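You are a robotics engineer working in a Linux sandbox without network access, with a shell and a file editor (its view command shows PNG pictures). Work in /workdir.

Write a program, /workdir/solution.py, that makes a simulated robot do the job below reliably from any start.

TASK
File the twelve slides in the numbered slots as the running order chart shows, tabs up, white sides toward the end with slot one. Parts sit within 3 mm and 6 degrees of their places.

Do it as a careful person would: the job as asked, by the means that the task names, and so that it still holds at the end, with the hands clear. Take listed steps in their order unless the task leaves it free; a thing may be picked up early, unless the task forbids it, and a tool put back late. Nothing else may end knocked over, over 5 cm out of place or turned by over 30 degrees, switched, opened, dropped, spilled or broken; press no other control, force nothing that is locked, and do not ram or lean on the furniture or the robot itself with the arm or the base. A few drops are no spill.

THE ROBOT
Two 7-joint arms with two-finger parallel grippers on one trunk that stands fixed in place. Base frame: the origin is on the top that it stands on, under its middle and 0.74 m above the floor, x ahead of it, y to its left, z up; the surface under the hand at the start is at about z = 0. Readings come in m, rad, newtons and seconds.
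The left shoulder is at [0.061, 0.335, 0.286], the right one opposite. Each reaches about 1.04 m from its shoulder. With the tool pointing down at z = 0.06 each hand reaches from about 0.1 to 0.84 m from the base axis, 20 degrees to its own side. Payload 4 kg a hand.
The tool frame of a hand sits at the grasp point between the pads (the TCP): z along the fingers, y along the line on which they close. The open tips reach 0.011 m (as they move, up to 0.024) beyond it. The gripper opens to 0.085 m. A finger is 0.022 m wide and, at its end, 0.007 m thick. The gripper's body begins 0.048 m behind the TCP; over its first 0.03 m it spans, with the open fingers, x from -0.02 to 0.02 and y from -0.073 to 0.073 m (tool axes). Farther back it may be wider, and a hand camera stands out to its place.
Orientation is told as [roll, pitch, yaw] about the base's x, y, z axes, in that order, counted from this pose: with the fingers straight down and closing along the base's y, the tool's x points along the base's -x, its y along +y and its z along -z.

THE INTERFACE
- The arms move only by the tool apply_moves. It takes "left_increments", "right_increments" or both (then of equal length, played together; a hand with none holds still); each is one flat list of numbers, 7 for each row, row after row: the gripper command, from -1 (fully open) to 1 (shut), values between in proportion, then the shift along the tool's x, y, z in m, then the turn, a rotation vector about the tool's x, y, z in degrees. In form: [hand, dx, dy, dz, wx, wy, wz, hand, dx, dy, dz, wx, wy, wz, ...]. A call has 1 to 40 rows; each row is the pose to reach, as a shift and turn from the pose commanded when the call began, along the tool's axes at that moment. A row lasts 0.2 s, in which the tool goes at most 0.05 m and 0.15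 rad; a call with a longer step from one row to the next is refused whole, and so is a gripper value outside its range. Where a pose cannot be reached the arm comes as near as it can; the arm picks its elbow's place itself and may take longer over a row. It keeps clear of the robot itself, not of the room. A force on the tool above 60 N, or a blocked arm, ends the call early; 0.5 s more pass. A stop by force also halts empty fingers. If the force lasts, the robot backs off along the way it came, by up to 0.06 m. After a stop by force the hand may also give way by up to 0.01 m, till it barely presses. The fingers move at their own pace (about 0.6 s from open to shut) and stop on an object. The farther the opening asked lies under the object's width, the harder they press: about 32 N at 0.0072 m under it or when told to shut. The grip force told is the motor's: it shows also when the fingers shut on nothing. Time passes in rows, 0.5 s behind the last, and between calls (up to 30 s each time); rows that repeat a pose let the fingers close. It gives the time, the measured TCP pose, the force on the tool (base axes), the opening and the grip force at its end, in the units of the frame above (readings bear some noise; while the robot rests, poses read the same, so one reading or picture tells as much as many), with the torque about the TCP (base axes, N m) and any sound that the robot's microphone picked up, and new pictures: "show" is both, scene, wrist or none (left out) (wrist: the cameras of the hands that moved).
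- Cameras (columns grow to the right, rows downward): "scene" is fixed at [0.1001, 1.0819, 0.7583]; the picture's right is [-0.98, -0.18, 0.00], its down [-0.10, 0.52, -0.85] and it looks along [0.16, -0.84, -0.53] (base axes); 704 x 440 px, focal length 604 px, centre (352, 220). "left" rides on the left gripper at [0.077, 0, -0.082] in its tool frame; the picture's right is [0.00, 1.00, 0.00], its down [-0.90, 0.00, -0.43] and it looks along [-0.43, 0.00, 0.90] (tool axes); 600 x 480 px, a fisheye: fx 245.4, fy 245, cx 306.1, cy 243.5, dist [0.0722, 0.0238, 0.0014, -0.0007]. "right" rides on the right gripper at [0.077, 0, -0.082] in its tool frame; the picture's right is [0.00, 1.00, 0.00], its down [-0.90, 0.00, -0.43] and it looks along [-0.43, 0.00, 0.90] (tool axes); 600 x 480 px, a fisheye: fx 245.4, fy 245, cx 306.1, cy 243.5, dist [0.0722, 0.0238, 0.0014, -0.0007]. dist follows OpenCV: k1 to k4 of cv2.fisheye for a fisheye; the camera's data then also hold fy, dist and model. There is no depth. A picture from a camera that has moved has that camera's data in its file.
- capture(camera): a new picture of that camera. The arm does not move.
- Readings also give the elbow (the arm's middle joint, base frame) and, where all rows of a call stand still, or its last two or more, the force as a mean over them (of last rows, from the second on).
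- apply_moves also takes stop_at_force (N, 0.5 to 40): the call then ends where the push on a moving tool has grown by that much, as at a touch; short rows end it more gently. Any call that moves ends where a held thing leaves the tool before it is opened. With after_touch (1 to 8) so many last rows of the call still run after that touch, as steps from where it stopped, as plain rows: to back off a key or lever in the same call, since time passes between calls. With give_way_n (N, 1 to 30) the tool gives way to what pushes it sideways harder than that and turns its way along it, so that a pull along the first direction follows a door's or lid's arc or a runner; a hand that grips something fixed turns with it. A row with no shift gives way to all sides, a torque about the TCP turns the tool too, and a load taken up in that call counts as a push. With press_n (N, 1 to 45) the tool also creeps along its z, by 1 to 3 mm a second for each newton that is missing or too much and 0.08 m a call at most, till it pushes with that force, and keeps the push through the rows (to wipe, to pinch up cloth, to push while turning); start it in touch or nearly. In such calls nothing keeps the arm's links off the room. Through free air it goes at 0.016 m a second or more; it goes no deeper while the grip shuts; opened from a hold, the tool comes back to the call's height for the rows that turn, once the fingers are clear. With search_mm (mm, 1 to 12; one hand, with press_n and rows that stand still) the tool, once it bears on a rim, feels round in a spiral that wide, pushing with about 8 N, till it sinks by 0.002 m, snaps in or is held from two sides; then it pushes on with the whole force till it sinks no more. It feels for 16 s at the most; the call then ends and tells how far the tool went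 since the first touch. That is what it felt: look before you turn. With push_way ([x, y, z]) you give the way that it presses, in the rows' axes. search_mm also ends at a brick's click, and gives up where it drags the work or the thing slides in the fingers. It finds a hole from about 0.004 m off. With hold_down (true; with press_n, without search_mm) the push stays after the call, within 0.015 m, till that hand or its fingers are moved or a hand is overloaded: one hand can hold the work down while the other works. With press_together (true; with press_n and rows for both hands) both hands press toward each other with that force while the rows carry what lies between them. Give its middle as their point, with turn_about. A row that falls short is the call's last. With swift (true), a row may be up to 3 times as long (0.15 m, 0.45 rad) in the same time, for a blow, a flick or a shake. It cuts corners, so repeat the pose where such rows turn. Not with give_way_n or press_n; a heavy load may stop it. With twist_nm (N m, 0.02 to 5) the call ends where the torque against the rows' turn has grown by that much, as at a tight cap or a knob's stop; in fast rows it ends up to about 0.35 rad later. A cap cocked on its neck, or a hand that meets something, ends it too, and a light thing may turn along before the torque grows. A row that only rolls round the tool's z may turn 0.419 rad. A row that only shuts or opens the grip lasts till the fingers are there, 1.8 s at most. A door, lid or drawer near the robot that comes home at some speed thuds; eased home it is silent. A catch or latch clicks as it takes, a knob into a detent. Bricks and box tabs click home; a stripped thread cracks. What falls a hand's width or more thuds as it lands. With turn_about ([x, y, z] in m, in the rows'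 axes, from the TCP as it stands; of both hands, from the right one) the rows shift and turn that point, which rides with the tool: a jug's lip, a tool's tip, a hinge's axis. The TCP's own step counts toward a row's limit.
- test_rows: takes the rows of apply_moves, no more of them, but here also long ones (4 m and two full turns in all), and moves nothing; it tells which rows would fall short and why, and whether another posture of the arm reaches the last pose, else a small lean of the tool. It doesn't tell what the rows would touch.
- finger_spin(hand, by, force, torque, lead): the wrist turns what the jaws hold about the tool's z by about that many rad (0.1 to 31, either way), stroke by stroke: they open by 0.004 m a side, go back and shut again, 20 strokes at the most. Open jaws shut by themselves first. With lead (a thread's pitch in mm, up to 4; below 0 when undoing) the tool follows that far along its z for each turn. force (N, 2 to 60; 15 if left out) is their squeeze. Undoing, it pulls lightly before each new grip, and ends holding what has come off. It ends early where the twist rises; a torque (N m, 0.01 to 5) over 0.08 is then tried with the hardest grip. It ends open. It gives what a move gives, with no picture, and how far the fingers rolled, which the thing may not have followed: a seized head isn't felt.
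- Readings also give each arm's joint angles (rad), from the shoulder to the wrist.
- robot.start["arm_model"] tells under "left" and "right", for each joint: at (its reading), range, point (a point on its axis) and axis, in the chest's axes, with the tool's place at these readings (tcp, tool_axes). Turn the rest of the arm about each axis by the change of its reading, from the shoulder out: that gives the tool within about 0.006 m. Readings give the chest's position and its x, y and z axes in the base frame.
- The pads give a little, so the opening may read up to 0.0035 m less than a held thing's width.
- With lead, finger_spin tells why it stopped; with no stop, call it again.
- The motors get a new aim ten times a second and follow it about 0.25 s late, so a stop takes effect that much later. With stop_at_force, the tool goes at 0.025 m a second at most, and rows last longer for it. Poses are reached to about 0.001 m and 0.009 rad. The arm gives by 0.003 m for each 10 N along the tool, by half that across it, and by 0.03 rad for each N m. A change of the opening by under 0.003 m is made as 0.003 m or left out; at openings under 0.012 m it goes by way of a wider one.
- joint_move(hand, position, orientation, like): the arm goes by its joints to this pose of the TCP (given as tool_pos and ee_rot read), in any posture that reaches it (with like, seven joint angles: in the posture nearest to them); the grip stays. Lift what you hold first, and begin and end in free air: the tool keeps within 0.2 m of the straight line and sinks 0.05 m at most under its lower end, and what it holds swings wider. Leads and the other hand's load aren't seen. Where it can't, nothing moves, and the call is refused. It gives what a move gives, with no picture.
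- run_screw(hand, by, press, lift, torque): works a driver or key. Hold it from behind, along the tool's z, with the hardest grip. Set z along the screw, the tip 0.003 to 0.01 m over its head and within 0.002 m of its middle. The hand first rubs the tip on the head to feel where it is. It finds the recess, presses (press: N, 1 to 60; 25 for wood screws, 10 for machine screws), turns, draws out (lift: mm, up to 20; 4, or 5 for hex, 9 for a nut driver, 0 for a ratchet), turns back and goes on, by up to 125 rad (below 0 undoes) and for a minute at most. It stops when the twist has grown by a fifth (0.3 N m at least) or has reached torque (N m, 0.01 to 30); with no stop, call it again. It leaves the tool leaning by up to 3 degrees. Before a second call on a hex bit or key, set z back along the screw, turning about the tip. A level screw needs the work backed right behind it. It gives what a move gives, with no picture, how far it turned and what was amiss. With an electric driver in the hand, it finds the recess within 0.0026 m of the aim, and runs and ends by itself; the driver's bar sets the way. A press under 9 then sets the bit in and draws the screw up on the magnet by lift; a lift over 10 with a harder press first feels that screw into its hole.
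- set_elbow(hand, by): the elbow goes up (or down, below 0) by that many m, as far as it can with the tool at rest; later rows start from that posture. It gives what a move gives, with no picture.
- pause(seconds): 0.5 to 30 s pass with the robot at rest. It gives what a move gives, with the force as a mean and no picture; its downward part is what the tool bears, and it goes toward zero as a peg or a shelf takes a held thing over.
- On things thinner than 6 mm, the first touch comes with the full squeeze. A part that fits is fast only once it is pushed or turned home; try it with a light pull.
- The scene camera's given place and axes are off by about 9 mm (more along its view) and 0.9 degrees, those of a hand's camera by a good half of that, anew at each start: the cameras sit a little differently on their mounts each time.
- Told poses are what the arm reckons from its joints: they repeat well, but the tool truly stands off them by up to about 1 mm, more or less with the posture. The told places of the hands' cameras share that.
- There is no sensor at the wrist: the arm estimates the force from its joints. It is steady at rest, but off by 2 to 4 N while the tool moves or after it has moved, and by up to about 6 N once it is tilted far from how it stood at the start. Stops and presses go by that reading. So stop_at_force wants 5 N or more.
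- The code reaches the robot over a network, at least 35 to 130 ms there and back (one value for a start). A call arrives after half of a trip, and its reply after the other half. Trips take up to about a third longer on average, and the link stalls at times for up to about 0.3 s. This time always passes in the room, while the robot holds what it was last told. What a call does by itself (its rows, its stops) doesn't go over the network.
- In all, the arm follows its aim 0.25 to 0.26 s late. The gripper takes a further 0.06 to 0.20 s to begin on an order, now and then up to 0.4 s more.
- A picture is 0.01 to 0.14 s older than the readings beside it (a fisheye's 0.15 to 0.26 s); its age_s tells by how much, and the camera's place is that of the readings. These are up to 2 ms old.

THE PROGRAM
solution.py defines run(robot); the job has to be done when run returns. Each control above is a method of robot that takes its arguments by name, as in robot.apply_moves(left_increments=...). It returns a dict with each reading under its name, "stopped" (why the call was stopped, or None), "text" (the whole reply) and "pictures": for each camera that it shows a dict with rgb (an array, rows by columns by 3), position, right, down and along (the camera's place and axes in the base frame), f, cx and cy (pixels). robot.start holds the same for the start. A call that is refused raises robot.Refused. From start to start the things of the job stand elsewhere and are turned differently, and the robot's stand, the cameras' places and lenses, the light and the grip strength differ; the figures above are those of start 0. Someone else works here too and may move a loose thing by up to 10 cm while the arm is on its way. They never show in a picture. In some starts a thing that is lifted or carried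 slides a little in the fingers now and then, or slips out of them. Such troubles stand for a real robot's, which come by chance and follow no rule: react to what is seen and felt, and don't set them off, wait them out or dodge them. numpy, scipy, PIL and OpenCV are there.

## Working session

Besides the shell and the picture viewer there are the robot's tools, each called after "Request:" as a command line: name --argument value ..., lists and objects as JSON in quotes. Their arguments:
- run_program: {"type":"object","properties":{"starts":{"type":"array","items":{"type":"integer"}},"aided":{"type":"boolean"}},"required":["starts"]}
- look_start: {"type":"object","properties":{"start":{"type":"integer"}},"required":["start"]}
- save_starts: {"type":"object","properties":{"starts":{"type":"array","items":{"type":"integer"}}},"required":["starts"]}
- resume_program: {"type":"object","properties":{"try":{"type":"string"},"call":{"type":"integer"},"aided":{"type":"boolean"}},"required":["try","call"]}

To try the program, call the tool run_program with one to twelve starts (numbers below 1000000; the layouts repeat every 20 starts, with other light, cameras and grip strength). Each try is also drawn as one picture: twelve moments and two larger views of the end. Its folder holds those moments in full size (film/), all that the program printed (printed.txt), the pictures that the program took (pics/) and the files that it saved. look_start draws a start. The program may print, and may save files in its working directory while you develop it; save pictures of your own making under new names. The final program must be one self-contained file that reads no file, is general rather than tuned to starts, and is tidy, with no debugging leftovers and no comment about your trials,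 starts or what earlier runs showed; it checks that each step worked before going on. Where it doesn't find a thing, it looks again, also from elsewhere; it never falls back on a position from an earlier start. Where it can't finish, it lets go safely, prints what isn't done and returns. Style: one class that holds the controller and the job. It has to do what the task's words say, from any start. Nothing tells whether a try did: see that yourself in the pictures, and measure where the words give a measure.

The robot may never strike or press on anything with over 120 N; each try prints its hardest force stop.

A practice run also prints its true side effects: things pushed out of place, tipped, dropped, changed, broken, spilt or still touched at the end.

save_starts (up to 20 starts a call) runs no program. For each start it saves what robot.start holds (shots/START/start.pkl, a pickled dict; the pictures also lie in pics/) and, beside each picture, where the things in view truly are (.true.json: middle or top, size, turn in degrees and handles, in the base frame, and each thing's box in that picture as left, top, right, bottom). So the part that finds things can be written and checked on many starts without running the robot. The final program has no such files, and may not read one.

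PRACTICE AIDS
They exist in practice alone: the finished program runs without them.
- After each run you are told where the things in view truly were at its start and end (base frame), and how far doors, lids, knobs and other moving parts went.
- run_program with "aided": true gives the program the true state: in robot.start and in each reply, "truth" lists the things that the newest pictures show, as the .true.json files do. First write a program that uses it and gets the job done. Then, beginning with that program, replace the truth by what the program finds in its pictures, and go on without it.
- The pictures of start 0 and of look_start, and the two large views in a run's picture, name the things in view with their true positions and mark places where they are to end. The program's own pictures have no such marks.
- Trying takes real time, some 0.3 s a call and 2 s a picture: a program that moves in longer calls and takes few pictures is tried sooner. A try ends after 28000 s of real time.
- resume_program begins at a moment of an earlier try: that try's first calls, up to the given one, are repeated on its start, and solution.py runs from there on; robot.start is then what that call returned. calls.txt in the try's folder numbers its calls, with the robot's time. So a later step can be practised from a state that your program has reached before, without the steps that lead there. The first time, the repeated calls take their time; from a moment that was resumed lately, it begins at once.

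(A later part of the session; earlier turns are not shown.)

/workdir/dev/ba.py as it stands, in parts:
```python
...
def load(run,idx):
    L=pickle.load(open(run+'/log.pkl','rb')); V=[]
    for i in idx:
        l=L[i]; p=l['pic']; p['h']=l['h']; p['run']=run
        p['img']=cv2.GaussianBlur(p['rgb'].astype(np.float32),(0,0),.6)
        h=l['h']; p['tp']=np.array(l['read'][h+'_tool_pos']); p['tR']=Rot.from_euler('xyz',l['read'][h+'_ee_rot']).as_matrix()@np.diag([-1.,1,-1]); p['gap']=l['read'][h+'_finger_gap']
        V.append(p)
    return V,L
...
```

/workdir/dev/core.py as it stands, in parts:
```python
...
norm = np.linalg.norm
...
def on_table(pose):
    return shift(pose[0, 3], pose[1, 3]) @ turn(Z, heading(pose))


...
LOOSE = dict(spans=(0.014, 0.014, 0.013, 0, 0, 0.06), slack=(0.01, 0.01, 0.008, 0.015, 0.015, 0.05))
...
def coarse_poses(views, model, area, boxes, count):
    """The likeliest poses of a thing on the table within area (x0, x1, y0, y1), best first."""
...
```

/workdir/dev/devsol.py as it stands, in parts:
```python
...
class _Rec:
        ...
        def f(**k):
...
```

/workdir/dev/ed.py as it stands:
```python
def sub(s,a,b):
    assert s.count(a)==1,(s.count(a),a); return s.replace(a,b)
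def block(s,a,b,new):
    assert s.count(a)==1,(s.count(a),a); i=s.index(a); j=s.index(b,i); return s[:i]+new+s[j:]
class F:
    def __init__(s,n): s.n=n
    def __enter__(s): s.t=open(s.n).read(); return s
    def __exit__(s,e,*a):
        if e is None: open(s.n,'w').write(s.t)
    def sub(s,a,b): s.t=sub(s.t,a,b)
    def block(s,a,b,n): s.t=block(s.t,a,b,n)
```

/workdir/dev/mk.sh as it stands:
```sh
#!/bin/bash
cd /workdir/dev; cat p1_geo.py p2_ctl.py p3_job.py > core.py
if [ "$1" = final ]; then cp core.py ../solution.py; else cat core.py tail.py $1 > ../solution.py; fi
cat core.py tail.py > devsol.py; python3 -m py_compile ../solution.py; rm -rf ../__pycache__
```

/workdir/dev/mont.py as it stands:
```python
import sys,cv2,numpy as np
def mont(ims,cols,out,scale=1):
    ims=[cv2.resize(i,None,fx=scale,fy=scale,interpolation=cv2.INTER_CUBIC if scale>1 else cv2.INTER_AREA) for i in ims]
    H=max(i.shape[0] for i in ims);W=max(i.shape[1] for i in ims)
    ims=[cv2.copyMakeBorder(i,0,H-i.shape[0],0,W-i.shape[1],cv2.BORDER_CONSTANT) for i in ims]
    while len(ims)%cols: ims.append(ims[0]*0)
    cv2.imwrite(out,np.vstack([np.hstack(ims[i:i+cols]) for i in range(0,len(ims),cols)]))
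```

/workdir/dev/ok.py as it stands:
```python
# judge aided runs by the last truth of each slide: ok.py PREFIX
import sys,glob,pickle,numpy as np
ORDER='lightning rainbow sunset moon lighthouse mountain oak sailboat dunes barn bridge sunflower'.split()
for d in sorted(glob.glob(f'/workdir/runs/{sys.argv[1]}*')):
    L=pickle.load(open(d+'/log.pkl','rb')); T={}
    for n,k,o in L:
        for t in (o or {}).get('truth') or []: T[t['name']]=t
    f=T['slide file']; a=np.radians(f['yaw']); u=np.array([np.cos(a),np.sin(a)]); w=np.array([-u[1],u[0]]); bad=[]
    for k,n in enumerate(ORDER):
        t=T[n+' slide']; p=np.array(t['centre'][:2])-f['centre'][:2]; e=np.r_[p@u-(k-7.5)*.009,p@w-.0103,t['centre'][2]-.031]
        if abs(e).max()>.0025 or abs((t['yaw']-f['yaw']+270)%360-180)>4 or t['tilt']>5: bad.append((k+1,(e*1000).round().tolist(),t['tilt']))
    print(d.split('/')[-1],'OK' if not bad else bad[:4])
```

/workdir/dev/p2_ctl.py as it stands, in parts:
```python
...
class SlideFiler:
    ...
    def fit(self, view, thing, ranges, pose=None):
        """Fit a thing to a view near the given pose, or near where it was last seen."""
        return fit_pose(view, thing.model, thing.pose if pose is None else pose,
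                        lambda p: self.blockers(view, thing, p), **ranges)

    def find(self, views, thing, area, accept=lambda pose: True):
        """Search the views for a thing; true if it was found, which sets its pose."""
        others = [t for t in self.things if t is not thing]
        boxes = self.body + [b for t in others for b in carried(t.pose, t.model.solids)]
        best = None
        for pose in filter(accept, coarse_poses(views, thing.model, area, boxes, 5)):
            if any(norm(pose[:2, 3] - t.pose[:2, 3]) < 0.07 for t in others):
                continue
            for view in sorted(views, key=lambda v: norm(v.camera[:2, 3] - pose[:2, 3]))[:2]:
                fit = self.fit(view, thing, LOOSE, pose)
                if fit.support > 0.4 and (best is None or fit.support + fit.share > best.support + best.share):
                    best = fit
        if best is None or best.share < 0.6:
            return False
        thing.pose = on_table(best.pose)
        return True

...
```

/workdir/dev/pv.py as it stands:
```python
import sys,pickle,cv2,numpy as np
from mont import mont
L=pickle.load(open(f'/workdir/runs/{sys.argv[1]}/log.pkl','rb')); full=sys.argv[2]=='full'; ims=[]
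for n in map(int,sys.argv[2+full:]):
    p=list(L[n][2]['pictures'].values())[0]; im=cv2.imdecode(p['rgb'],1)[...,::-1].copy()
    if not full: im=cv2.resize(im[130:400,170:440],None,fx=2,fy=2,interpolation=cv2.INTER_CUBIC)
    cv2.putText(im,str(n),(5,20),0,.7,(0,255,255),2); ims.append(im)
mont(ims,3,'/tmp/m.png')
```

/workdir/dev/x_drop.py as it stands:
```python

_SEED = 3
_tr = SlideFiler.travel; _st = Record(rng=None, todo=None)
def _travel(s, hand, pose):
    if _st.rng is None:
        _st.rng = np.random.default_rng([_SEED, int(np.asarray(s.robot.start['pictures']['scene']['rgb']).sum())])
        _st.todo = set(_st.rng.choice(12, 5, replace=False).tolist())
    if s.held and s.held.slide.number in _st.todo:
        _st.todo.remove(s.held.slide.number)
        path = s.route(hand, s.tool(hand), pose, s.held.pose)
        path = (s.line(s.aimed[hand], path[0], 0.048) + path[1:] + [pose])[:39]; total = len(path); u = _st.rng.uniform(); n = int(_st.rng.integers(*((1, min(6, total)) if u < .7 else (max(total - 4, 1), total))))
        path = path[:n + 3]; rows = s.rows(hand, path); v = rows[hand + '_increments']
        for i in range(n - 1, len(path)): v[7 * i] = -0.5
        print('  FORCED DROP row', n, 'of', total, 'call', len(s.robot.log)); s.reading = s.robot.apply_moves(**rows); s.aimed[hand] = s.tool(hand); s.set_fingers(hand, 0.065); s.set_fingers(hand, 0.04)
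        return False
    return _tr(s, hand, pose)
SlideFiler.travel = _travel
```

```bash
cd /workdir/dev; ./mk.sh final; ./ev.sh 020 | head -120; python3 ok.py 020
```

```text
== 020_start70
  FAKE rack rack by 0.060 true [0.3033 0.2858] call 6
  RELOC rack True [0.3051 0.2834] call 24
  FAKE chart chart by 0.095 true [0.5327 -0.139 ] call 62
  The chart is not where it was; looking for it.
  RELOC chart True [0.5354 -0.1323] call 68
  FAKE ('f', 4) rack by 0.041 true [0.3006 0.2795] call 162
  RELOC rack True [0.2996 0.28 ] call 168
  FAKE ('i', 5) file by 0.039 true [0.2081 0.0117] call 201
  RELOC file True [0.2076 0.0119] call 207
  FAKE ('f', 6) rack by 0.093 true [0.3003 0.2794] call 219
  RELOC rack True [0.2995 0.2799] call 227
  FAKE ('i', 9) file by 0.046 true [0.208 0.0122] call 305
  RELOC file True [0.2082 0.0119] call 311
  FAKE ('i', 10) file by 0.079 true [0.2083 0.0119] call 333
  RELOC file True [0.2076 0.0114] call 339
  FAKE ('f', 11) rack by 0.059 true [0.3088 -0.3078] call 351
  RELOC rack True [0.3087 -0.3074] call 358
  All twelve slides are filed.
== 020_start71
  FAKE rack rack by 0.089 true [0.2731 0.163 ] call 7
  RELOC rack True [0.2715 0.1635] call 26
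  FAKE chart chart by 0.040 true [0.471 -0.0391] call 57
  The chart is not where it was; looking for it.
  RELOC chart True [0.4712 -0.0414] call 63
  FAKE ('f', 0) rack by 0.052 true [0.3467 -0.3196] call 69
  RELOC rack True [0.3459 -0.3192] call 75
  hold #84 ok 1 sh 0.35 best 0.38 d [0.8 0.5 -0.2] [0.3 0.6 -0.3]
  FAKE ('f', 1) rack by 0.092 true [0.2721 0.1656] call 97
  RELOC rack True [0.2721 0.1668] call 103
  FAKE ('i', 2) file by 0.052 true [0.2114 -0.0841] call 135
  RELOC file True [0.212 -0.0843] call 141
  FAKE ('i', 3) file by 0.035 true [0.2114 -0.084 ] call 163
  RELOC file True [0.2113 -0.0844] call 169
  FAKE ('f', 4) rack by 0.033 true [0.2726 0.1667] call 181
  RELOC rack True [0.2722 0.1666] call 187
  FAKE ('i', 10) file by 0.063 true [0.2116 -0.0845] call 329
  RELOC file False [0.2738 -0.0733] call 341
  FAIL 11 the file could not be found again call 341 true [0.213, -0.053, 0.269] yaw -108.0 tilt 10
  The job is not done: the file could not be found again. Slides not filed: [11, 12].
[343]== 020_start72
  FAKE rack rack by 0.099 true [0.2679 0.3376] call 6
  RELOC rack True [0.2554 0.3264] call 24
  FAKE chart chart by 0.043 true [0.5709 0.0303] call 55
  The chart is not where it was; looking for it.
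  RELOC chart True [0.5744 0.0363] call 61
[88]  FAKE ('f', 1) rack by 0.090 true [0.2615 0.3325] call 98
  RELOC rack True [0.2609 0.3324] call 107
  FAKE ('i', 2) file by 0.055 true [0.4099 -0.0014] call 140
  RELOC file True [0.4087 -0.0013] call 149
  RELOC file True [0.4102 -0.0018] call 178
  FAKE ('i', 3) file by 0.083 true [0.4099 -0.0017] call 223
  RELOC file True [0.4095 -0.0027] call 229
  FAKE ('f', 5) rack by 0.056 true [0.3795 -0.2737] call 263
  RELOC rack True [0.3795 -0.2734] call 270
  FAKE ('i', 6) file by 0.069 true [0.4103 -0.0017] call 302
  RELOC file False [0.3983 0.0666] call 314
  FAIL 7 the file could not be found again call 314 true [0.339, 0.088, 0.268] yaw -109.0 tilt 10
  The job is not done: the file could not be found again. Slides not filed: [7, 8, 9, 10, 11, 12].
020_start70 OK
020_start71 [(11, [-69.0, -79.0, -29.0], 90), (12, [176.0, -224.0, 0.0], 0)]
020_start72 [(7, [-14.0, 166.0, -29.0], 90), (8, [-228.0, -277.0, 24.0], 0), (9, [28.0, 360.0, 0.0], 0), (10, [-135.0, -140.0, 0.0], 0)]
```

```bash
cd /workdir/dev; grep -A22 "FAKE ('i', 10)" ../runs/020_start71/printed.txt | cut -c1-110 | grep -v hold; grep -A22 "FAKE ('i', 6)" ../runs/020_start72/printed.txt | cut -c1-110| grep -v hold; python3 pv.py 020_start71 full 334 337 340; cp /tmp/m.png /tmp/m1.png;  python3 pv.py 020_start72 full 307 310 313; python3 -c "
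import cv2,numpy as np
cv2.imwrite('/tmp/m.png',cv2.resize(np.vstack([cv2.imread('/tmp/m1.png'),cv2.imread('/tmp/m.png')]),None,fx=.8,fy=.8,interpolation=cv2.INTER_AREA))"; grep -B3 -A22 "RELOC file True \[ 0.4087" ../runs/020_start72/printed.txt | cut -c1-120
```

```text
  FAKE ('i', 10) file by 0.063 true [ 0.2116 -0.0845] call 329
  insert file 11  call 330
   fit #331 file pin 0.06 sh 0.17 n 18 d [-2.7 -0.1  0.9] [-0.   0.1 -0.8]
   fit #331 file pin 0.10 sh 0.16 n 12 d [ 4.1 -2.6  0. ] [0.  0.  3.9]
   fit #331 file pin 0.10 sh 0.17 n 12 d [ 2.7 -3.1 -2.3] [0.1 0.  2. ]
The file is not where it was; looking for it.
   fit #334 file pin 1.00 sh 1.00 n 99 d [-5.2  0.8  0.7] [-0.6 -0.2 -1.1]
   fit #334 file pin 0.08 sh 0.36 n 42 d [-9.  -6.5 10.7] [ 0.1  0.1 -1.6]
   fit #334 file pin 0.28 sh 0.28 n 40 d [  6.6 -12.   13.8] [-0.2 -0.1 -4.7]
   fit #334 file pin 0.62 sh 0.85 n 98 d [-9.2 -1.3  2. ] [0.5 0.5 3. ]
   fit #334 file pin 0.34 sh 0.62 n 63 d [ 5.6  7.7 13.2] [ 0.1 -0.  -1.3]
   fit #337 file pin 1.00 sh 1.00 n 104 d [0.6 1.5 0.7] [-0.2  0.1  2.7]
   fit #337 file pin 0.03 sh 0.32 n 38 d [-12.4  -2.1   0. ] [-0.   0.  -3.1]
   fit #337 file pin 0.10 sh 0.28 n 42 d [ 6.4 15.3 -9.9] [-0.   0.1  4.4]
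   fit #337 file pin 0.24 sh 0.32 n 44 d [-11.5   1.5  -3.1] [ 0. -0. -1.]
   fit #337 file pin 0.37 sh 0.59 n 98 d [-8.2  1.5  2.5] [0.5 0.4 2.9]
   fit #340 file pin 1.00 sh 1.00 n 104 d [-2.2 -0.5 -0.1] [-0.4  0.1  2.7]
   fit #340 file pin 0.19 sh 0.57 n 42 d [ 9.1 15.  -2.8] [0.  0.  5.2]
   fit #340 file pin 0.05 sh 0.26 n 40 d [ 15.6  15.8 -10.1] [0.  0.1 4.5]
   fit #340 file pin 0.19 sh 0.48 n 67 d [-4.8  0.9 10.3] [-1.1  0.7  1.2]
  RELOC file False [ 0.2738 -0.0733] call 341
  FAIL 11 the file could not be found again call 341 true [0.213, -0.053, 0.269] yaw -108.0 tilt 10 z [0.244, 
  FAKE ('i', 6) file by 0.069 true [ 0.4103 -0.0017] call 302
  insert file 7  call 303
   fit #304 file pin 0.00 sh 0.00 n 0 d [ 0.8  0.  -0. ] [-0.  -0.  -0.1]
   fit #304 file pin 0.00 sh 0.16 n 14 d [1.4 6.8 0. ] [0.  0.  3.6]
   fit #304 file pin 0.00 sh 0.16 n 18 d [-9.3 11.7 -3.3] [-0.   0.   3.1]
The file is not where it was; looking for it.
   fit #307 file pin 0.20 sh 0.47 n 63 d [3.  4.8 9.7] [-0.2  0.   5.8]
   fit #307 file pin 0.17 sh 0.43 n 56 d [ 5.9  5.8 17.8] [-0.5  0.   1.4]
   fit #307 file pin 0.16 sh 0.65 n 58 d [-0.1  2.4 10.3] [-0.1 -0.2  1.8]
   fit #310 file pin 0.98 sh 0.99 n 123 d [-3.8  2.4  1.3] [-0.7 -0.  -2. ]
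   fit #310 file pin 0.62 sh 0.85 n 98 d [-4.2  2.2  2.1] [0.4 0.  1.8]
   fit #310 file pin 0.14 sh 0.27 n 53 d [ 7.1  3.2 12.9] [ 1.  -0.3  0.6]
   fit #310 file pin 0.20 sh 0.24 n 50 d [-8.5 13.   6. ] [ 0.  -0.1  5.5]
   fit #313 file pin 1.00 sh 1.00 n 135 d [-0.3 -0.3  0.4] [-0.7 -0.2  2. ]
   fit #313 file pin 0.00 sh 0.00 n 0 d [ 0. -0.  0.] [ 0.  0. -0.]
   fit #313 file pin 0.29 sh 0.41 n 34 d [3.8 6.8 3. ] [-0.  -0.   2.8]
   fit #313 file pin 0.34 sh 0.49 n 69 d [-11.9   4.6   8.7] [-0.1 -0.5  2.2]
  RELOC file False [0.3983 0.0666] call 314
  FAIL 7 the file could not be found again call 314 true [0.339, 0.088, 0.268] yaw -109.0 tilt 10 z [0.243, 0.
The job is not done: the file could not be found again. Slides not filed: [7, 8, 9, 10, 11, 12].
  LAY call 314 True [0.3   0.12  0.002] [-1.  0.  0.] cpu 2
  cpu 24.6 calls 320
   fit #148 file pin 0.61 sh 0.62 n 118 d [3.4 0.8 2.5] [ 0.8 -0.3  1.8]
   fit #148 file pin 0.09 sh 0.22 n 33 d [ 8.9 -4.3 -3.4] [-0.   0.1  0.5]
   fit #148 file pin 0.05 sh 0.31 n 61 d [  1.  -13.3   0.6] [-0.1  0.4  1. ]
  RELOC file True [ 0.4087 -0.0013] call 149
  insert rack 1  call 150
   hold #151 ok 1 sh 0.89 best 0.89 d [-0.1  0.1  0.1] [ 0.   0.  -0.2]
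   fit #151 rack pin 1.00 sh 1.00 n 103 d [ 0.7 -0.   0.6] [ 0.1  0.1 -0. ]
   hold #154 ok 1 sh 0.86 best 0.88 d [ 0.  -0.1 -0.3] [-0.   0.3 -0.1]
   fit #154 rack pin 1.00 sh 1.00 n 66 d [-0.3  0.1 -0.5] [ 0.  -0.1 -0. ]
   fit #160 rack pin 1.00 sh 1.00 n 91 d [ 0.4 -0.3  0.5] [ 0.1  0.  -0. ]
   seat #160 0.85 lean 0
SLIDE 3 call 162 right white lean 0 t 236
   fit #163 rack pin 1.00 sh 1.00 n 115 d [-1.   0.6 -0.7] [-0.1  0.   0. ]
   seat #163 0.91 lean 2
   hold #171 ok 1 sh 0.93 best 0.95 d [ 0.3  0.8 -0.1] [-0.3 -0.2 -0.2]
  insert file 3  call 173
   hold #174 ok 1 sh 0.91 best 0.93 d [-0.4 -1.3  0.7] [ 0.2 -0.2  0.1]
   fit #174 file pin 0.31 sh 0.38 n 37 d [-1.5  1.1 -0. ] [ 0.   0.  -0.1]
   fit #174 file pin 0.31 sh 0.38 n 37 d [-1.6  1.   0. ] [-0.  -0.  -0.1]
   fit #174 file pin 0.26 sh 0.29 n 36 d [ 6.8 -0.7  7.4] [-0.5  0.1 -0. ]
The file is not where it was; looking for it.
   fit #177 file pin 1.00 sh 1.00 n 145 d [0.4 1.4 0. ] [-0.6 -0.   1.8]
   fit #177 file pin 0.12 sh 0.36 n 63 d [-6.7  4.6 13.6] [0.  0.1 1.3]
   fit #177 file pin 0.25 sh 0.66 n 54 d [-11.2   4.    0.9] [ 0.   0.  -6.2]
   fit #177 file pin 0.09 sh 0.38 n 70 d [-2.4  4.   1.3] [-0.  -0.5  1.8]
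  RELOC file True [ 0.4102 -0.0018] call 178
```

View /tmp/m.png

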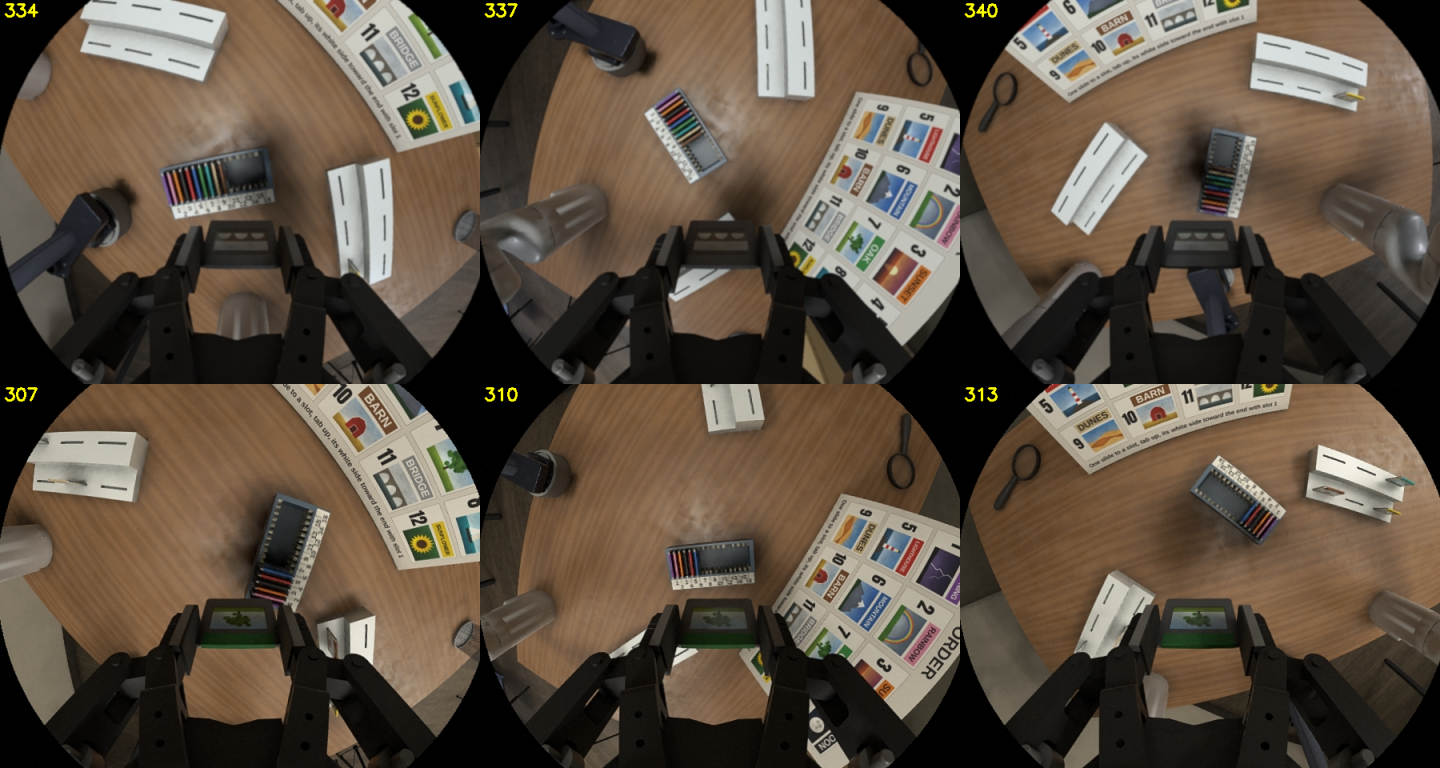

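```bash
cd /workdir/dev; python3 - <<'E'
from ed import F
with F('p2_ctl.py') as f:
    f.block("        best = None\n        for pose in filter(accept","        thing.pose = on_table(best.pose)","""        fits = [self.fit(view, thing, LOOSE, pose)
                for pose in filter(accept, coarse_poses(views, thing.model, area, boxes, 5))
                if all(norm(pose[:2, 3] - t.pose[:2, 3]) > 0.07 for t in others)
                for view in sorted(views, key=lambda v: norm(v.camera[:2, 3] - pose[:2, 3]))[:2]]
        fits = [fit for fit in fits if fit.share > 0.6 and (fit.support > 0.4 or fit.pinned > 0.9)]
        if not fits:
            return False
        best = max(fits, key=lambda fit: 2 * fit.share + fit.support + fit.pinned)
""")
with F('x_drop.py') as f:
    f.sub("_SEED = 3","_SEED = 4"); f.sub("min(6, total)) if u < .7","min(8, total)) if u < .75")
E
./mk.sh x_drop.py; grep -n "hold #84" -B3 -A6 ../runs/020_start71/printed.txt | cut -c1-120
```

```text
19-SLIDE 1 call 76 right dark lean -10 t 120
20-   fit #77 rack pin 1.00 sh 1.00 n 42 d [0.6 0.1 0.5] [ 0.1  0.  -0. ]
21-   seat #77 0.70 lean 0
22:   hold #84 ok 1 sh 0.35 best 0.38 d [ 0.8  0.5 -0.2] [ 0.3  0.6 -0.3]
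23-  insert file 1  call 86
24-   hold #87 ok 1 sh 0.72 best 0.78 d [-0.1  0.2  0.1] [ 0.   0.  -0.2]
25-   fit #87 file pin 0.99 sh 0.99 n 165 d [-1.4 -2.4 -0.9] [-0.3 -0.1  0.2]
26-   hold #90 ok 1 sh 0.68 best 0.79 d [-0.2  0.2 -0.1] [-0.2 -0.3 -0.2]
27-   fit #90 file pin 1.00 sh 1.00 n 124 d [-0.1  0.5  0.3] [-0.3 -0.2 -0. ]
28-   fit #96 file pin 1.00 sh 1.00 n 123 d [0.1 0.2 0.4] [-0.1 -0.1  0.3]
```

Request:
run_program --starts '[80,82,84,85,88,97]' --aided true

```text
start 80: the program ran to its end; ended at 206 s after 101 calls; force stops 0; side effects: none; picture: runs/021_start80/film.png
truly, at the start (base frame, m): slide file middle [0.421, 0.01, 0.019], turned -170.0 degrees; lightning slide middle [0.313, -0.216, 0.031], turned -66.0 degrees; rainbow slide middle [0.241, 0.21, 0.031], turned -79.0 degrees; sunset slide middle [0.371, -0.19, 0.055], turned -66.0 degrees; moon slide middle [0.288, 0.303, 0.055], turned -79.0 degrees; lighthouse slide middle [0.209, 0.371, 0.031], turned -79.0 degrees; mountain slide middle [0.338, -0.115, 0.055], turned -66.0 degrees; oak slide middle [0.304, 0.223, 0.055], turned -79.0 degrees; sailboat slide middle [0.405, -0.265, 0.055], turned -66.0 degrees; dunes slide middle [0.225, 0.291, 0.031], turned -79.0 degrees; barn slide middle [0.279, -0.141, 0.031], turned -66.0 degrees; bridge slide middle [0.272, 0.384, 0.055], turned -79.0 degrees; sunflower slide middle [0.346, -0.291, 0.031], turned -66.0 degrees; viewing rack middle [0.342, -0.203, 0.02], turned -66.0 degrees; running order chart middle [0.666, 0.092, 0.133], turned -94.0 degrees; pen pot middle [0.69, -0.45, 0.049], turned -90.0 degrees
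truly, at the end (base frame, m): slide file middle [0.421, 0.01, 0.019], turned -170.0 degrees; lightning slide middle [0.49, 0.011, 0.031], turned 100.0 degrees; rainbow slide middle [0.229, 0.324, 0.037], turned -156.0 degrees; sunset slide middle [0.371, -0.19, 0.055], turned -66.0 degrees; moon slide middle [0.288, 0.303, 0.055], turned -79.0 degrees; lighthouse slide middle [0.209, 0.372, 0.031], turned -79.0 degrees; mountain slide middle [0.338, -0.115, 0.055], turned -66.0 degrees; oak slide middle [0.304, 0.223, 0.055], turned -79.0 degrees; sailboat slide middle [0.405, -0.265, 0.055], turned -66.0 degrees; dunes slide middle [0.222, 0.29, 0.031], turned -79.0 degrees; barn slide middle [0.279, -0.141, 0.031], turned -66.0 degrees; bridge slide middle [0.272, 0.384, 0.055], turned -79.0 degrees; sunflower slide middle [0.346, -0.291, 0.031], turned -66.0 degrees

start 82: the program ran to its end; ended at 1713 s after 994 calls; force stops 0; side effects: none; picture: runs/021_start82/film.png
truly, at the start (base frame, m): slide file middle [0.163, 0.189, 0.019], turned 22.0 degrees; lightning slide middle [0.35, -0.111, 0.031], turned -121.0 degrees; rainbow slide middle [0.354, 0.299, 0.031], turned -102.0 degrees; sunset slide middle [0.405, -0.144, 0.055], turned -121.0 degrees; moon slide middle [0.433, 0.366, 0.055], turned -102.0 degrees; lighthouse slide middle [0.388, 0.459, 0.031], turned -102.0 degrees; mountain slide middle [0.447, -0.074, 0.055], turned -121.0 degrees; oak slide middle [0.416, 0.286, 0.055], turned -102.0 degrees; sailboat slide middle [0.363, -0.215, 0.055], turned -121.0 degrees; dunes slide middle [0.371, 0.379, 0.031], turned -102.0 degrees; barn slide middle [0.393, -0.041, 0.031], turned -121.0 degrees; bridge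 slide middle [0.451, 0.446, 0.055], turned -102.0 degrees; sunflower slide middle [0.308, -0.182, 0.031], turned -121.0 degrees; viewing rack middle [0.402, 0.373, 0.02], turned -102.0 degrees; viewing rack middle [0.378, -0.128, 0.02], turned -121.0 degrees; running order chart middle [0.6, 0.083, 0.133], turned -90.0 degrees
truly, at the end (base frame, m): slide file middle [0.163, 0.189, 0.019], turned 22.0 degrees; lightning slide middle [0.096, 0.173, 0.031], turned -68.0 degrees; rainbow slide middle [0.105, 0.178, 0.031], turned -68.0 degrees; sunset slide middle [0.113, 0.181, 0.031], turned -68.0 degrees; moon slide middle [0.122, 0.184, 0.031], turned -68.0 degrees; lighthouse slide middle [0.13, 0.187, 0.031], turned -68.0 degrees; mountain slide middle [0.139, 0.19, 0.031], turned -68.0 degrees; oak slide middle [0.147, 0.194, 0.031], turned -68.0 degrees; sailboat slide middle [0.155, 0.198, 0.031], turned -68.0 degrees; dunes slide middle [0.299, -0.04, 0.002], turned -120.0 degrees; barn slide middle [0.392, -0.041, 0.031], turned -121.0 degrees; bridge slide middle [0.451, 0.446, 0.055], turned -102.0 degrees; sunflower slide middle [0.307, -0.182, 0.031], turned -121.0 degrees; viewing rack middle [0.402, 0.373, 0.02], turned -102.0 degrees

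start 84: the program ran to its end; ended at 1280 s after 622 calls; force stops 0; side effects: none; picture: runs/021_start84/film.png
truly, at the start (base frame, m): slide file middle [0.179, 0.011, 0.019], turned -40.0 degrees; lightning slide middle [0.314, -0.233, 0.031], turned -59.0 degrees; rainbow slide middle [0.147, 0.179, 0.031], turned -102.0 degrees; sunset slide middle [0.369, -0.2, 0.055], turned -59.0 degrees; moon slide middle [0.228, 0.245, 0.055], turned -102.0 degrees; lighthouse slide middle [0.183, 0.339, 0.031], turned -102.0 degrees; mountain slide middle [0.326, -0.13, 0.055], turned -59.0 degrees; oak slide middle [0.21, 0.165, 0.055], turned -102.0 degrees; sailboat slide middle [0.411, -0.271, 0.055], turned -59.0 degrees; dunes slide middle [0.165, 0.259, 0.031], turned -102.0 degrees; barn slide middle [0.271, -0.163, 0.031], turned -59.0 degrees; bridge slide middle [0.245, 0.325, 0.055], turned -102.0 degrees; sunflower slide middle [0.356, -0.304, 0.031], turned -59.0 degrees; running order chart middle [0.571, 0.091, 0.133], turned -92.0 degrees; pen pot middle [0.59, -0.5, 0.049], turned -90.0 degrees; viewing rack middle [0.341, -0.217, 0.02], turned -59.0 degrees
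truly, at the end (base frame, m): slide file middle [0.178, 0.011, 0.019], turned -40.0 degrees; lightning slide middle [0.133, 0.062, 0.031], turned -130.0 degrees; rainbow slide middle [0.141, 0.057, 0.031], turned -130.0 degrees; sunset slide middle [0.147, 0.051, 0.031], turned -130.0 degrees; moon slide middle [0.154, 0.046, 0.031], turned -130.0 degrees; lighthouse slide middle [0.161, 0.04, 0.031], turned -130.0 degrees; mountain slide middle [0.168, 0.034, 0.031], turned -130.0 degrees; oak slide middle [0.175, 0.028, 0.031], turned -130.0 degrees; sailboat slide middle [0.181, 0.022, 0.031], turned -130.0 degrees; dunes slide middle [0.189, 0.016, 0.031], turned -130.0 degrees; barn slide middle [0.195, 0.01, 0.031], turned -130.0 degrees; bridge slide middle [0.203, 0.005, 0.031], turned -130.0 degrees

start 85: the program ran to its end; ended at 1214 s after 629 calls; force stops 0; side effects: none; picture: runs/021_start85/film.png
truly, at the start (base frame, m): slide file middle [0.337, 0.117, 0.019], turned 119.0 degrees; lightning slide middle [0.187, -0.296, 0.031], turned -65.0 degrees; rainbow slide middle [0.207, 0.298, 0.031], turned -101.0 degrees; sunset slide middle [0.245, -0.269, 0.055], turned -65.0 degrees; moon slide middle [0.285, 0.366, 0.055], turned -101.0 degrees; lighthouse slide middle [0.239, 0.459, 0.031], turned -101.0 degrees; mountain slide middle [0.211, -0.194, 0.055], turned -65.0 degrees; oak slide middle [0.269, 0.286, 0.055], turned -101.0 degrees; sailboat slide middle [0.28, -0.343, 0.055], turned -65.0 degrees; dunes slide middle [0.223, 0.378, 0.031], turned -101.0 degrees; barn slide middle [0.153, -0.221, 0.031], turned -65.0 degrees; bridge slide middle [0.301, 0.446, 0.055], turned -101.0 degrees; sunflower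 slide middle [0.222, -0.37, 0.031], turned -65.0 degrees; running order chart middle [0.584, 0.066, 0.133], turned -78.0 degrees; pen pot middle [0.64, -0.45, 0.049], turned -90.0 degrees; viewing rack middle [0.216, -0.282, 0.02], turned -65.0 degrees
truly, at the end (base frame, m): slide file middle [0.337, 0.118, 0.019], turned 118.0 degrees; lightning slide middle [0.36, 0.053, 0.031], turned 28.0 degrees; rainbow slide middle [0.355, 0.06, 0.031], turned 28.0 degrees; sunset slide middle [0.351, 0.069, 0.031], turned 28.0 degrees; moon slide middle [0.347, 0.077, 0.031], turned 29.0 degrees; lighthouse slide middle [0.342, 0.085, 0.031], turned 29.0 degrees; mountain slide middle [0.338, 0.093, 0.031], turned 28.0 degrees; oak slide middle [0.334, 0.101, 0.031], turned 29.0 degrees; sailboat slide middle [0.33, 0.108, 0.031], turned 29.0 degrees; dunes slide middle [0.326, 0.116, 0.031], turned 29.0 degrees; barn slide middle [0.321, 0.125, 0.031], turned 28.0 degrees; bridge slide middle [0.317, 0.132, 0.031], turned 28.0 degrees; sunflower slide middle [0.313, 0.14, 0.031], turned 29.0 degrees; viewing rack middle [0.254, 0.372, 0.02], turned -101.0 degrees

start 88: the program ran to its end; ended at 1363 s after 708 calls; force stops 0; side effects: none; picture: runs/021_start88/film.png
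truly, at the start (base frame, m): slide file middle [0.064, 0.151, 0.019], turned 81.0 degrees; lightning slide middle [0.13, -0.119, 0.031], turned -82.0 degrees; rainbow slide middle [0.277, 0.157, 0.031], turned -110.0 degrees; sunset slide middle [0.194, -0.11, 0.055], turned -82.0 degrees; moon slide middle [0.365, 0.213, 0.055], turned -110.0 degrees; lighthouse slide middle [0.332, 0.311, 0.031], turned -110.0 degrees; mountain slide middle [0.182, -0.029, 0.055], turned -82.0 degrees; oak slide middle [0.337, 0.135, 0.055], turned -110.0 degrees; sailboat slide middle [0.205, -0.191, 0.055], turned -82.0 degrees; dunes slide middle [0.304, 0.234, 0.031], turned -110.0 degrees; barn slide middle [0.118, -0.038, 0.031], turned -82.0 degrees; bridge slide middle [0.392, 0.29, 0.055], turned -110.0 degrees; sunflower slide middle [0.142, -0.2, 0.031], turned -82.0 degrees; viewing rack middle [0.335, 0.223, 0.02], turned -110.0 degrees; running order chart middle [0.564, 0.074, 0.133], turned -94.0 degrees; viewing rack middle [0.162, -0.114, 0.02], turned -82.0 degrees
truly, at the end (base frame, m): slide file middle [0.064, 0.151, 0.019], turned 81.0 degrees; lightning slide middle [0.042, 0.086, 0.031], turned -9.0 degrees; rainbow slide middle [0.044, 0.094, 0.031], turned -9.0 degrees; sunset slide middle [0.045, 0.104, 0.031], turned -9.0 degrees; moon slide middle [0.047, 0.113, 0.031], turned -9.0 degrees; lighthouse slide middle [0.048, 0.122, 0.031], turned -9.0 degrees; mountain slide middle [0.05, 0.13, 0.031], turned -9.0 degrees; oak slide middle [0.051, 0.139, 0.031], turned -9.0 degrees; sailboat slide middle [0.053, 0.148, 0.031], turned -9.0 degrees; dunes slide middle [0.054, 0.157, 0.031], turned -9.0 degrees; barn slide middle [0.055, 0.166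, 0.031], turned -9.0 degrees; bridge slide middle [0.057, 0.175, 0.031], turned -9.0 degrees; sunflower slide middle [0.058, 0.183, 0.031], turned -9.0 degrees

start 97: the program ran to its end; ended at 1105 s after 575 calls; force stops 0; side effects: none; picture: runs/021_start97/film.png
truly, at the start (base frame, m): slide file middle [0.397, 0.005, 0.019], turned -28.0 degrees; lightning slide middle [0.387, -0.297, 0.031], turned -72.0 degrees; rainbow slide middle [0.266, 0.137, 0.031], turned -78.0 degrees; sunset slide middle [0.448, -0.277, 0.055], turned -72.0 degrees; moon slide middle [0.311, 0.231, 0.055], turned -78.0 degrees; lighthouse slide middle [0.232, 0.298, 0.031], turned -78.0 degrees; mountain slide middle [0.422, -0.199, 0.055], turned -72.0 degrees; oak slide middle [0.328, 0.151, 0.055], turned -78.0 degrees; sailboat slide middle [0.473, -0.355, 0.055], turned -72.0 degrees; dunes slide middle [0.249, 0.218, 0.031], turned -78.0 degrees; barn slide middle [0.362, -0.219, 0.031], turned -72.0 degrees; bridge slide middle [0.294, 0.311, 0.055], turned -78.0 degrees; sunflower slide middle [0.413, -0.375, 0.031], turned -72.0 degrees; viewing rack middle [0.418, -0.287, 0.02], turned -72.0 degrees; pen pot middle [0.69, -0.5, 0.049], turned -90.0 degrees; running order chart middle [0.657, 0.014, 0.133], turned -97.0 degrees
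truly, at the end (base frame, m): slide file middle [0.397, 0.005, 0.019], turned -28.0 degrees; lightning slide middle [0.343, 0.047, 0.031], turned -118.0 degrees; rainbow slide middle [0.35, 0.043, 0.031], turned -118.0 degrees; sunset slide middle [0.358, 0.038, 0.031], turned -118.0 degrees; moon slide middle [0.366, 0.034, 0.031], turned -118.0 degrees; lighthouse slide middle [0.374, 0.029, 0.031], turned -118.0 degrees; mountain slide middle [0.382, 0.026, 0.031], turned -118.0 degrees; oak slide middle [0.39, 0.021, 0.031], turned -118.0 degrees; sailboat slide middle [0.398, 0.018, 0.031], turned -118.0 degrees; dunes slide middle [0.406, 0.013, 0.031], turned -118.0 degrees; barn slide middle [0.414, 0.009, 0.031], turned -118.0 degrees; bridge slide middle [0.422, 0.005, 0.031], turned -118.0 degrees; sunflower slide middle [0.43, 0.0, 0.031], turned -118.0 degrees
```

```bash
cd /workdir/dev; ./mk.sh final; ./ev.sh 021 | head -150; python3 ok.py 021 | cut -c1-100
```

```text
== 021_start80
  S2 FORCED DROP row 3 of 30 call 82
  FOUND 101 [0.229, 0.324, 0.037] tilt 90 err 3
  FAIL 2 slide 2 has fallen where it can't be picked up call 101 true [0.229, 0.324, 0.037] yaw -156.0 tilt 90
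  The job is not done: slide 2 has fallen where it can't be picked up. Slides not filed: [2, 3, 4, 5, 6, 7, 8, 9, 10, 11, 12].
== 021_start82
  S2 FORCED DROP row 4 of 17 call 82
[140][145][150][155]  seat #231 0.31 lean 0
  inspect #234 guess 1.03 [0.127 0.184 0.044] -> 0.88 [0.12 0.183 0.019]
  FOUND 262 [0.222, 0.225, 0.031] tilt 0 err 1
  S8 FORCED DROP row 2 of 21 call 386
  S9 FORCED DROP row 7 of 14 call 457
[516][521][526][531][536][541][551][556][561][566][571][576][586][591][596][601][606][611][621][626]  [699] stop: held thing row 24
  FAIL 9 slide 9 would not go into its slot call 989 true [0.345, -0.119, 0.075] yaw -123.0 tilt 3
  The job is not done: slide 9 would not go into its slot. Slides not filed: [9, 10, 11, 12].
== 021_start84
  S2 FORCED DROP row 5 of 10 call 81
  S3 FORCED DROP row 14 of 16 call 152
  FOUND 173 [0.147, 0.051, 0.031] tilt 0 err 0
  S7 FORCED DROP row 5 of 10 call 251
[303][308]  S10 FORCED DROP row 4 of 16 call 396
  S11 FORCED DROP row 11 of 14 call 489
  inspect #494 guess 1.00 [0.314 -0.091 0.069] -> 0.68 [0.306 -0.097 0.051]
  FOUND 535 [0.323, 0.107, 0.025] tilt 90 err 0
  All twelve slides are filed.
== 021_start85
  seat #53 0.28 lean 0
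  S2 FORCED DROP row 7 of 23 call 86
  inspect #116 guess 1.06 [0.277 0.173 0.08 ] -> 0.76 [0.296 0.163 0.048]
  S5 FORCED DROP row 32 of 36 call 238
  inspect #243 guess 1.08 [0.299 0.165 0.043] -> 0.98 [0.293 0.175 0.023]
  FOUND 266 [0.342, 0.085, 0.031] tilt 0 err 2
  S9 FORCED DROP row 4 of 8 call 346
  S10 FORCED DROP row 3 of 19 call 413
  FOUND 429 [0.157, -0.218, 0.041] tilt 0 err 1
  S11 FORCED DROP row 1 of 36 call 458
  inspect #463 guess 1.21 [0.344 0.236 0.081] -> 0.50 [0.347 0.266 0.111]
[498][503][508][513][518]  hold #521 ok 1 sh 0.26 best 0.16 d [-0.1 -0.3 -0.3] [-0.1 -0.2 0.1]
[523][533][538]  hold #541 ok 1 sh 0.44 best 0.45 d [-0.9 -0.4 1.4] [-179.9 0. -1.4]
[619]  All twelve slides are filed.
== 021_start88
  hold #61 ok 1 sh 0.24 best 0.71 d [0.7 1. 0.3] [0.3 -0.1 0.4]
  S2 FORCED DROP row 6 of 20 call 82
  S5 FORCED DROP row 18 of 20 call 222
  FOUND 241 [0.051, 0.135, 0.047] tilt 58 err 1
[278]  S6 FORCED DROP row 6 of 16 call 322
[442][447]  S9 FORCED DROP row 7 of 20 call 491
  S12 FORCED DROP row 14 of 18 call 626
  FOUND 641 [0.234, 0.147, 0.011] tilt 112 err 0
  All twelve slides are filed.
== 021_start97
[135]  S7 FORCED DROP row 8 of 12 call 195
  FOUND 212 [0.416, -0.032, 0.039] tilt 95 err 1
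  S8 FORCED DROP row 14 of 16 call 263
  FOUND 279 [0.399, 0.017, 0.031] tilt 1 err 1
  S9 FORCED DROP row 2 of 13 call 291
  FOUND 313 [0.254, 0.207, 0.037] tilt 70 err 1
[350]  S10 FORCED DROP row 1 of 13 call 394
  inspect #399 guess 1.02 [0.383 -0.194 0.094] -> 0.69 [0.387 -0.198 0.061]
  FOUND 427 [0.359, -0.22, 0.031] tilt 8 err 1
  S12 FORCED DROP row 1 of 17 call 483
  inspect #488 guess 1.12 [0.553 -0.183 0.107] -> 1.11 [0.569 -0.161 0.054]
  All twelve slides are filed.
021_start80 [(2, [193.0, -353.0, 6.0], 90), (3, [133.0, 178.0, 24.0], 0), (4, [121.0, -322.0, 24.0],
021_start82 [(9, [36.0, -274.0, -29.0], 90), (10, [113.0, -309.0, 0.0], 0), (11, [341.0, 120.0, 24.0
021_start84 OK
021_start85 OK
021_start88 OK
021_start97 OK
```

```bash
cd /workdir/runs; f() { sed -n "/$2/,/$3/p" $1/printed.txt | grep -v -e 'fit #' -e SOUND | sed 's/stopped in row \([0-9]*\).*/row \1/; s/ \+/ /g; s/\[ /[/g' | cut -c1-135; }; f 021_start82 "FORCED DROP row 7 of 14" "\[531\]" | head -34; echo ...; f 021_start82 "\[626\]" "FAIL" | grep -v -e 'hold #' -e inspect | head -50
```

```text
 FORCED DROP row 7 of 14 call 457
Slide 9 slipped out of the fingers; looking for it.
 inspect #463 guess 1.66 [0.251 0.265 0. ] -> 1.72 [0.251 0.266 0.002]
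 FOUND call 474 [0.2509 0.2663 0.002 ] n [-0.04 -0.04 1. ] up [-0.95 -0.3 -0.05] true [0.25, 0.266, 0.002] yaw -72.0 tilt 90 z [0.0, 0.
 PICK call 476 right tool tilt 0 z in slide [-1. 0. 0.] held True force [-2.6, 0.4, 0.0] gap 0.0499
 LAY call 482 True [0.26 0.32 0.002] [-0.5 -0.87 0. ] cpu 2
 inspect #491 guess 1.50 [0.261 0.32 0.012] -> 1.77 [0.259 0.321 0.001]
 FOUND call 501 [0.259 0.321 0.0013] n [-0.01 -0.04 1. ] up [-0.5 -0.87 -0.04] true [0.259, 0.321, 0.002] yaw -29.0 tilt 90 z [0.0, 0.0
 PICK call 503 right tool tilt 35 z in slide [-0.82 0. -0.57] held True force [-1.6, 0.4, -0.7] gap 0.0499
 insert rack 2 call 510
 hold #511 ok 1 sh 0.89 best 0.89 d [1.2 -0.3 -1.1] [0.5 0.1 0.1]
 hold #514 ok 1 sh 0.95 best 0.87 d [-0.6 -0.1 0. ] [0.2 0.9 0.1]
 [516] stop: row 4
 hold #519 ok 1 sh 0.84 best 0.84 d [0.1 0.2 0.2] [0.1 0.6 -0. ]
 [521] stop: row 3
 hold #524 ok 1 sh 0.96 best 0.79 d [0.2 -0.1 0. ] [-0. 0.3 -0. ]
 [526] stop: row 4
 hold #529 ok 1 sh 0.98 best 0.73 d [0. 0.1 -0.1] [0. 0.1 -0. ]
 [531] stop: row 4
...
 [626] stop: row 4
 [631] stop: row 4
 [636] stop: row 4
 [641] stop: row 4
 [646] stop: row 4
 LAY call 649 True [0.3 -0.04 0.002] [-0. 1. 0.] cpu 2
 FOUND call 666 [0.3006 -0.0405 0.0022] n [0.01 -0.04 1. ] up [0.02 1. 0.04] true [0.301, -0.04, 0.002] yaw 180.0 tilt 90 z [0.0, 0.003
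 PICK call 668 left tool tilt 35 z in slide [-0.82 0. -0.57] held True force [-0.8, 1.1, -1.9] gap 0.0499
 insert rack 2 flipped call 674
 seat #684 0.95 lean 0
SLIDE 9 call 688 right white lean 0 t 1289
 seat #689 0.58 lean -9
 insert file 9 call 699
 [699] stop: row 24
Slide 9 slipped out of the fingers; looking for it.
 FOUND call 713 [0.2954 0.1281 0.001 ] n [-0.02 0.04 1. ] up [-0.55 0.83 -0.04] true [0.295, 0.128, 0.002] yaw -147.0 tilt 90 z [0.0, 0
 PICK call 715 right tool tilt 35 z in slide [-0.82 0. -0.57] held True force [-1.1, -2.7, -2.3] gap 0.0499
 insert rack 2 call 722
 [728] stop: row 4
 [733] stop: row 4
 [738] stop: row 4
 [743] stop: row 4
 [748] stop: row 3
 [753] stop: row 4
 insert rack 2 call 757
 [763] stop: row 4
 [768] stop: row 4
 [773] stop: row 4
 [778] stop: row 4
 [783] stop: row 4
 [788] stop: row 4
 insert rack 2 call 792
 [798] stop: row 4
 [803] stop: row 4
 [808] stop: row 3
 [813] stop: row 4
 [818] stop: row 3
 [823] stop: row 4
 insert rack 2 call 827
 [833] stop: row 4
 [838] stop: row 4
 [843] stop: row 3
 [848] stop: row 4
 [853] stop: row 4
 [858] stop: row 4
 LAY call 861 True [0.3 -0.04 0.002] [-0.5 0.87 0. ] cpu 2
 FOUND call 878 [0.2995 -0.0407 0.0026] n [-0. -0.04 1. ] up [-0.49 0.87 0.03] true [0.299, -0.04, 0.002] yaw -150.0 tilt 90 z [0.0, 0.
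 PICK call 879 right tool tilt 35 z in slide [-0.82 0. -0.57] held True force [-1.4, 0.4, -0.3] gap 0.0499
 insert rack 2 call 885
 [891] stop: row 4
```

```bash
cd /workdir/dev; cat > i3.py <<'E'
# truth of the held slide against its slot at each look: i3.py RUN name from to
import sys,pickle,numpy as np
L=pickle.load(open(f'/workdir/runs/{sys.argv[1]}/log.pkl','rb'))
for i in range(int(sys.argv[3]),int(sys.argv[4])):
    n,k,o=L[i]
    if o and o.get('stopped'): print('   stop',i,[o[h+'_force'] for h in('left','right') if h+'_increments' in k],[o[h+'_tool_pos'] for h in('left','right') if h+'_increments' in k])
    if n!='capture': continue
    T=o['truth']; t=[t for t in T if t['name'].startswith(sys.argv[2])][0]; c=np.array(t['centre'])
    R=min([r for r in T if r['name'] in('viewing rack','slide file')],key=lambda r:np.linalg.norm(c[:2]-r['centre'][:2])); a=np.radians(R['yaw']+(90 if 'rack' in R['name'] else 0)); d=c[:2]-R['centre'][:2]
    print(i,R['name'],'x %.1f y %.1f z %.0f'%(1e3*d@[np.cos(a),np.sin(a)],1e3*d@[-np.sin(a),np.cos(a)],1e3*c[2]),'yaw',t['yaw']-R['yaw'],'tilt',t['tilt'],t['foot_top_z'])
E
python3 i3.py 021_start82 dunes 510 542; python3 i3.py 021_start82 dunes 722 740; python3 pv.py 021_start82 514 529 726
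```

```text
511 viewing rack x -30.9 y -1.0 z 88 yaw 0.0 tilt 1 [0.063, 0.114]
514 viewing rack x -33.4 y -2.6 z 48 yaw -1.0 tilt 1 [0.022, 0.073]
   stop 516 [[0.5, -3.5, 0.6]] [[0.3664, -0.1277, 0.057]]
519 viewing rack x -31.6 y -3.8 z 49 yaw -1.0 tilt 1 [0.023, 0.074]
   stop 521 [[1.0, -2.1, 1.8]] [[0.3656, -0.1285, 0.0576]]
524 viewing rack x -32.2 y -6.5 z 48 yaw -1.0 tilt 1 [0.023, 0.073]
   stop 526 [[0.1, -2.6, 0.7]] [[0.3655, -0.1304, 0.0573]]
529 viewing rack x -31.7 y -7.4 z 48 yaw -2.0 tilt 2 [0.023, 0.073]
   stop 531 [[0.2, -1.1, 0.1]] [[0.3631, -0.1299, 0.0573]]
534 viewing rack x -31.7 y -7.4 z 49 yaw -2.0 tilt 2 [0.024, 0.074]
   stop 536 [[0.5, -1.8, -0.6]] [[0.3644, -0.1294, 0.0574]]
539 viewing rack x -31.7 y -7.4 z 48 yaw -2.0 tilt 3 [0.023, 0.073]
   stop 541 [[-0.1, -1.4, -0.8]] [[0.3639, -0.1312, 0.0572]]
723 viewing rack x -30.5 y 0.3 z 90 yaw -1.0 tilt 0 [0.065, 0.115]
726 viewing rack x -32.6 y -2.1 z 48 yaw -1.0 tilt 1 [0.023, 0.073]
   stop 728 [[0.2, 0.2, 0.4]] [[0.3663, -0.1264, 0.0577]]
731 viewing rack x -32.4 y -4.3 z 49 yaw -1.0 tilt 1 [0.023, 0.074]
   stop 733 [[0.7, -0.3, 1.2]] [[0.365, -0.1303, 0.0584]]
736 viewing rack x -31.9 y -5.2 z 49 yaw -2.0 tilt 2 [0.023, 0.074]
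   stop 738 [[-0.4, -1.9, 1.7]] [[0.3644, -0.1295, 0.0589]]
```

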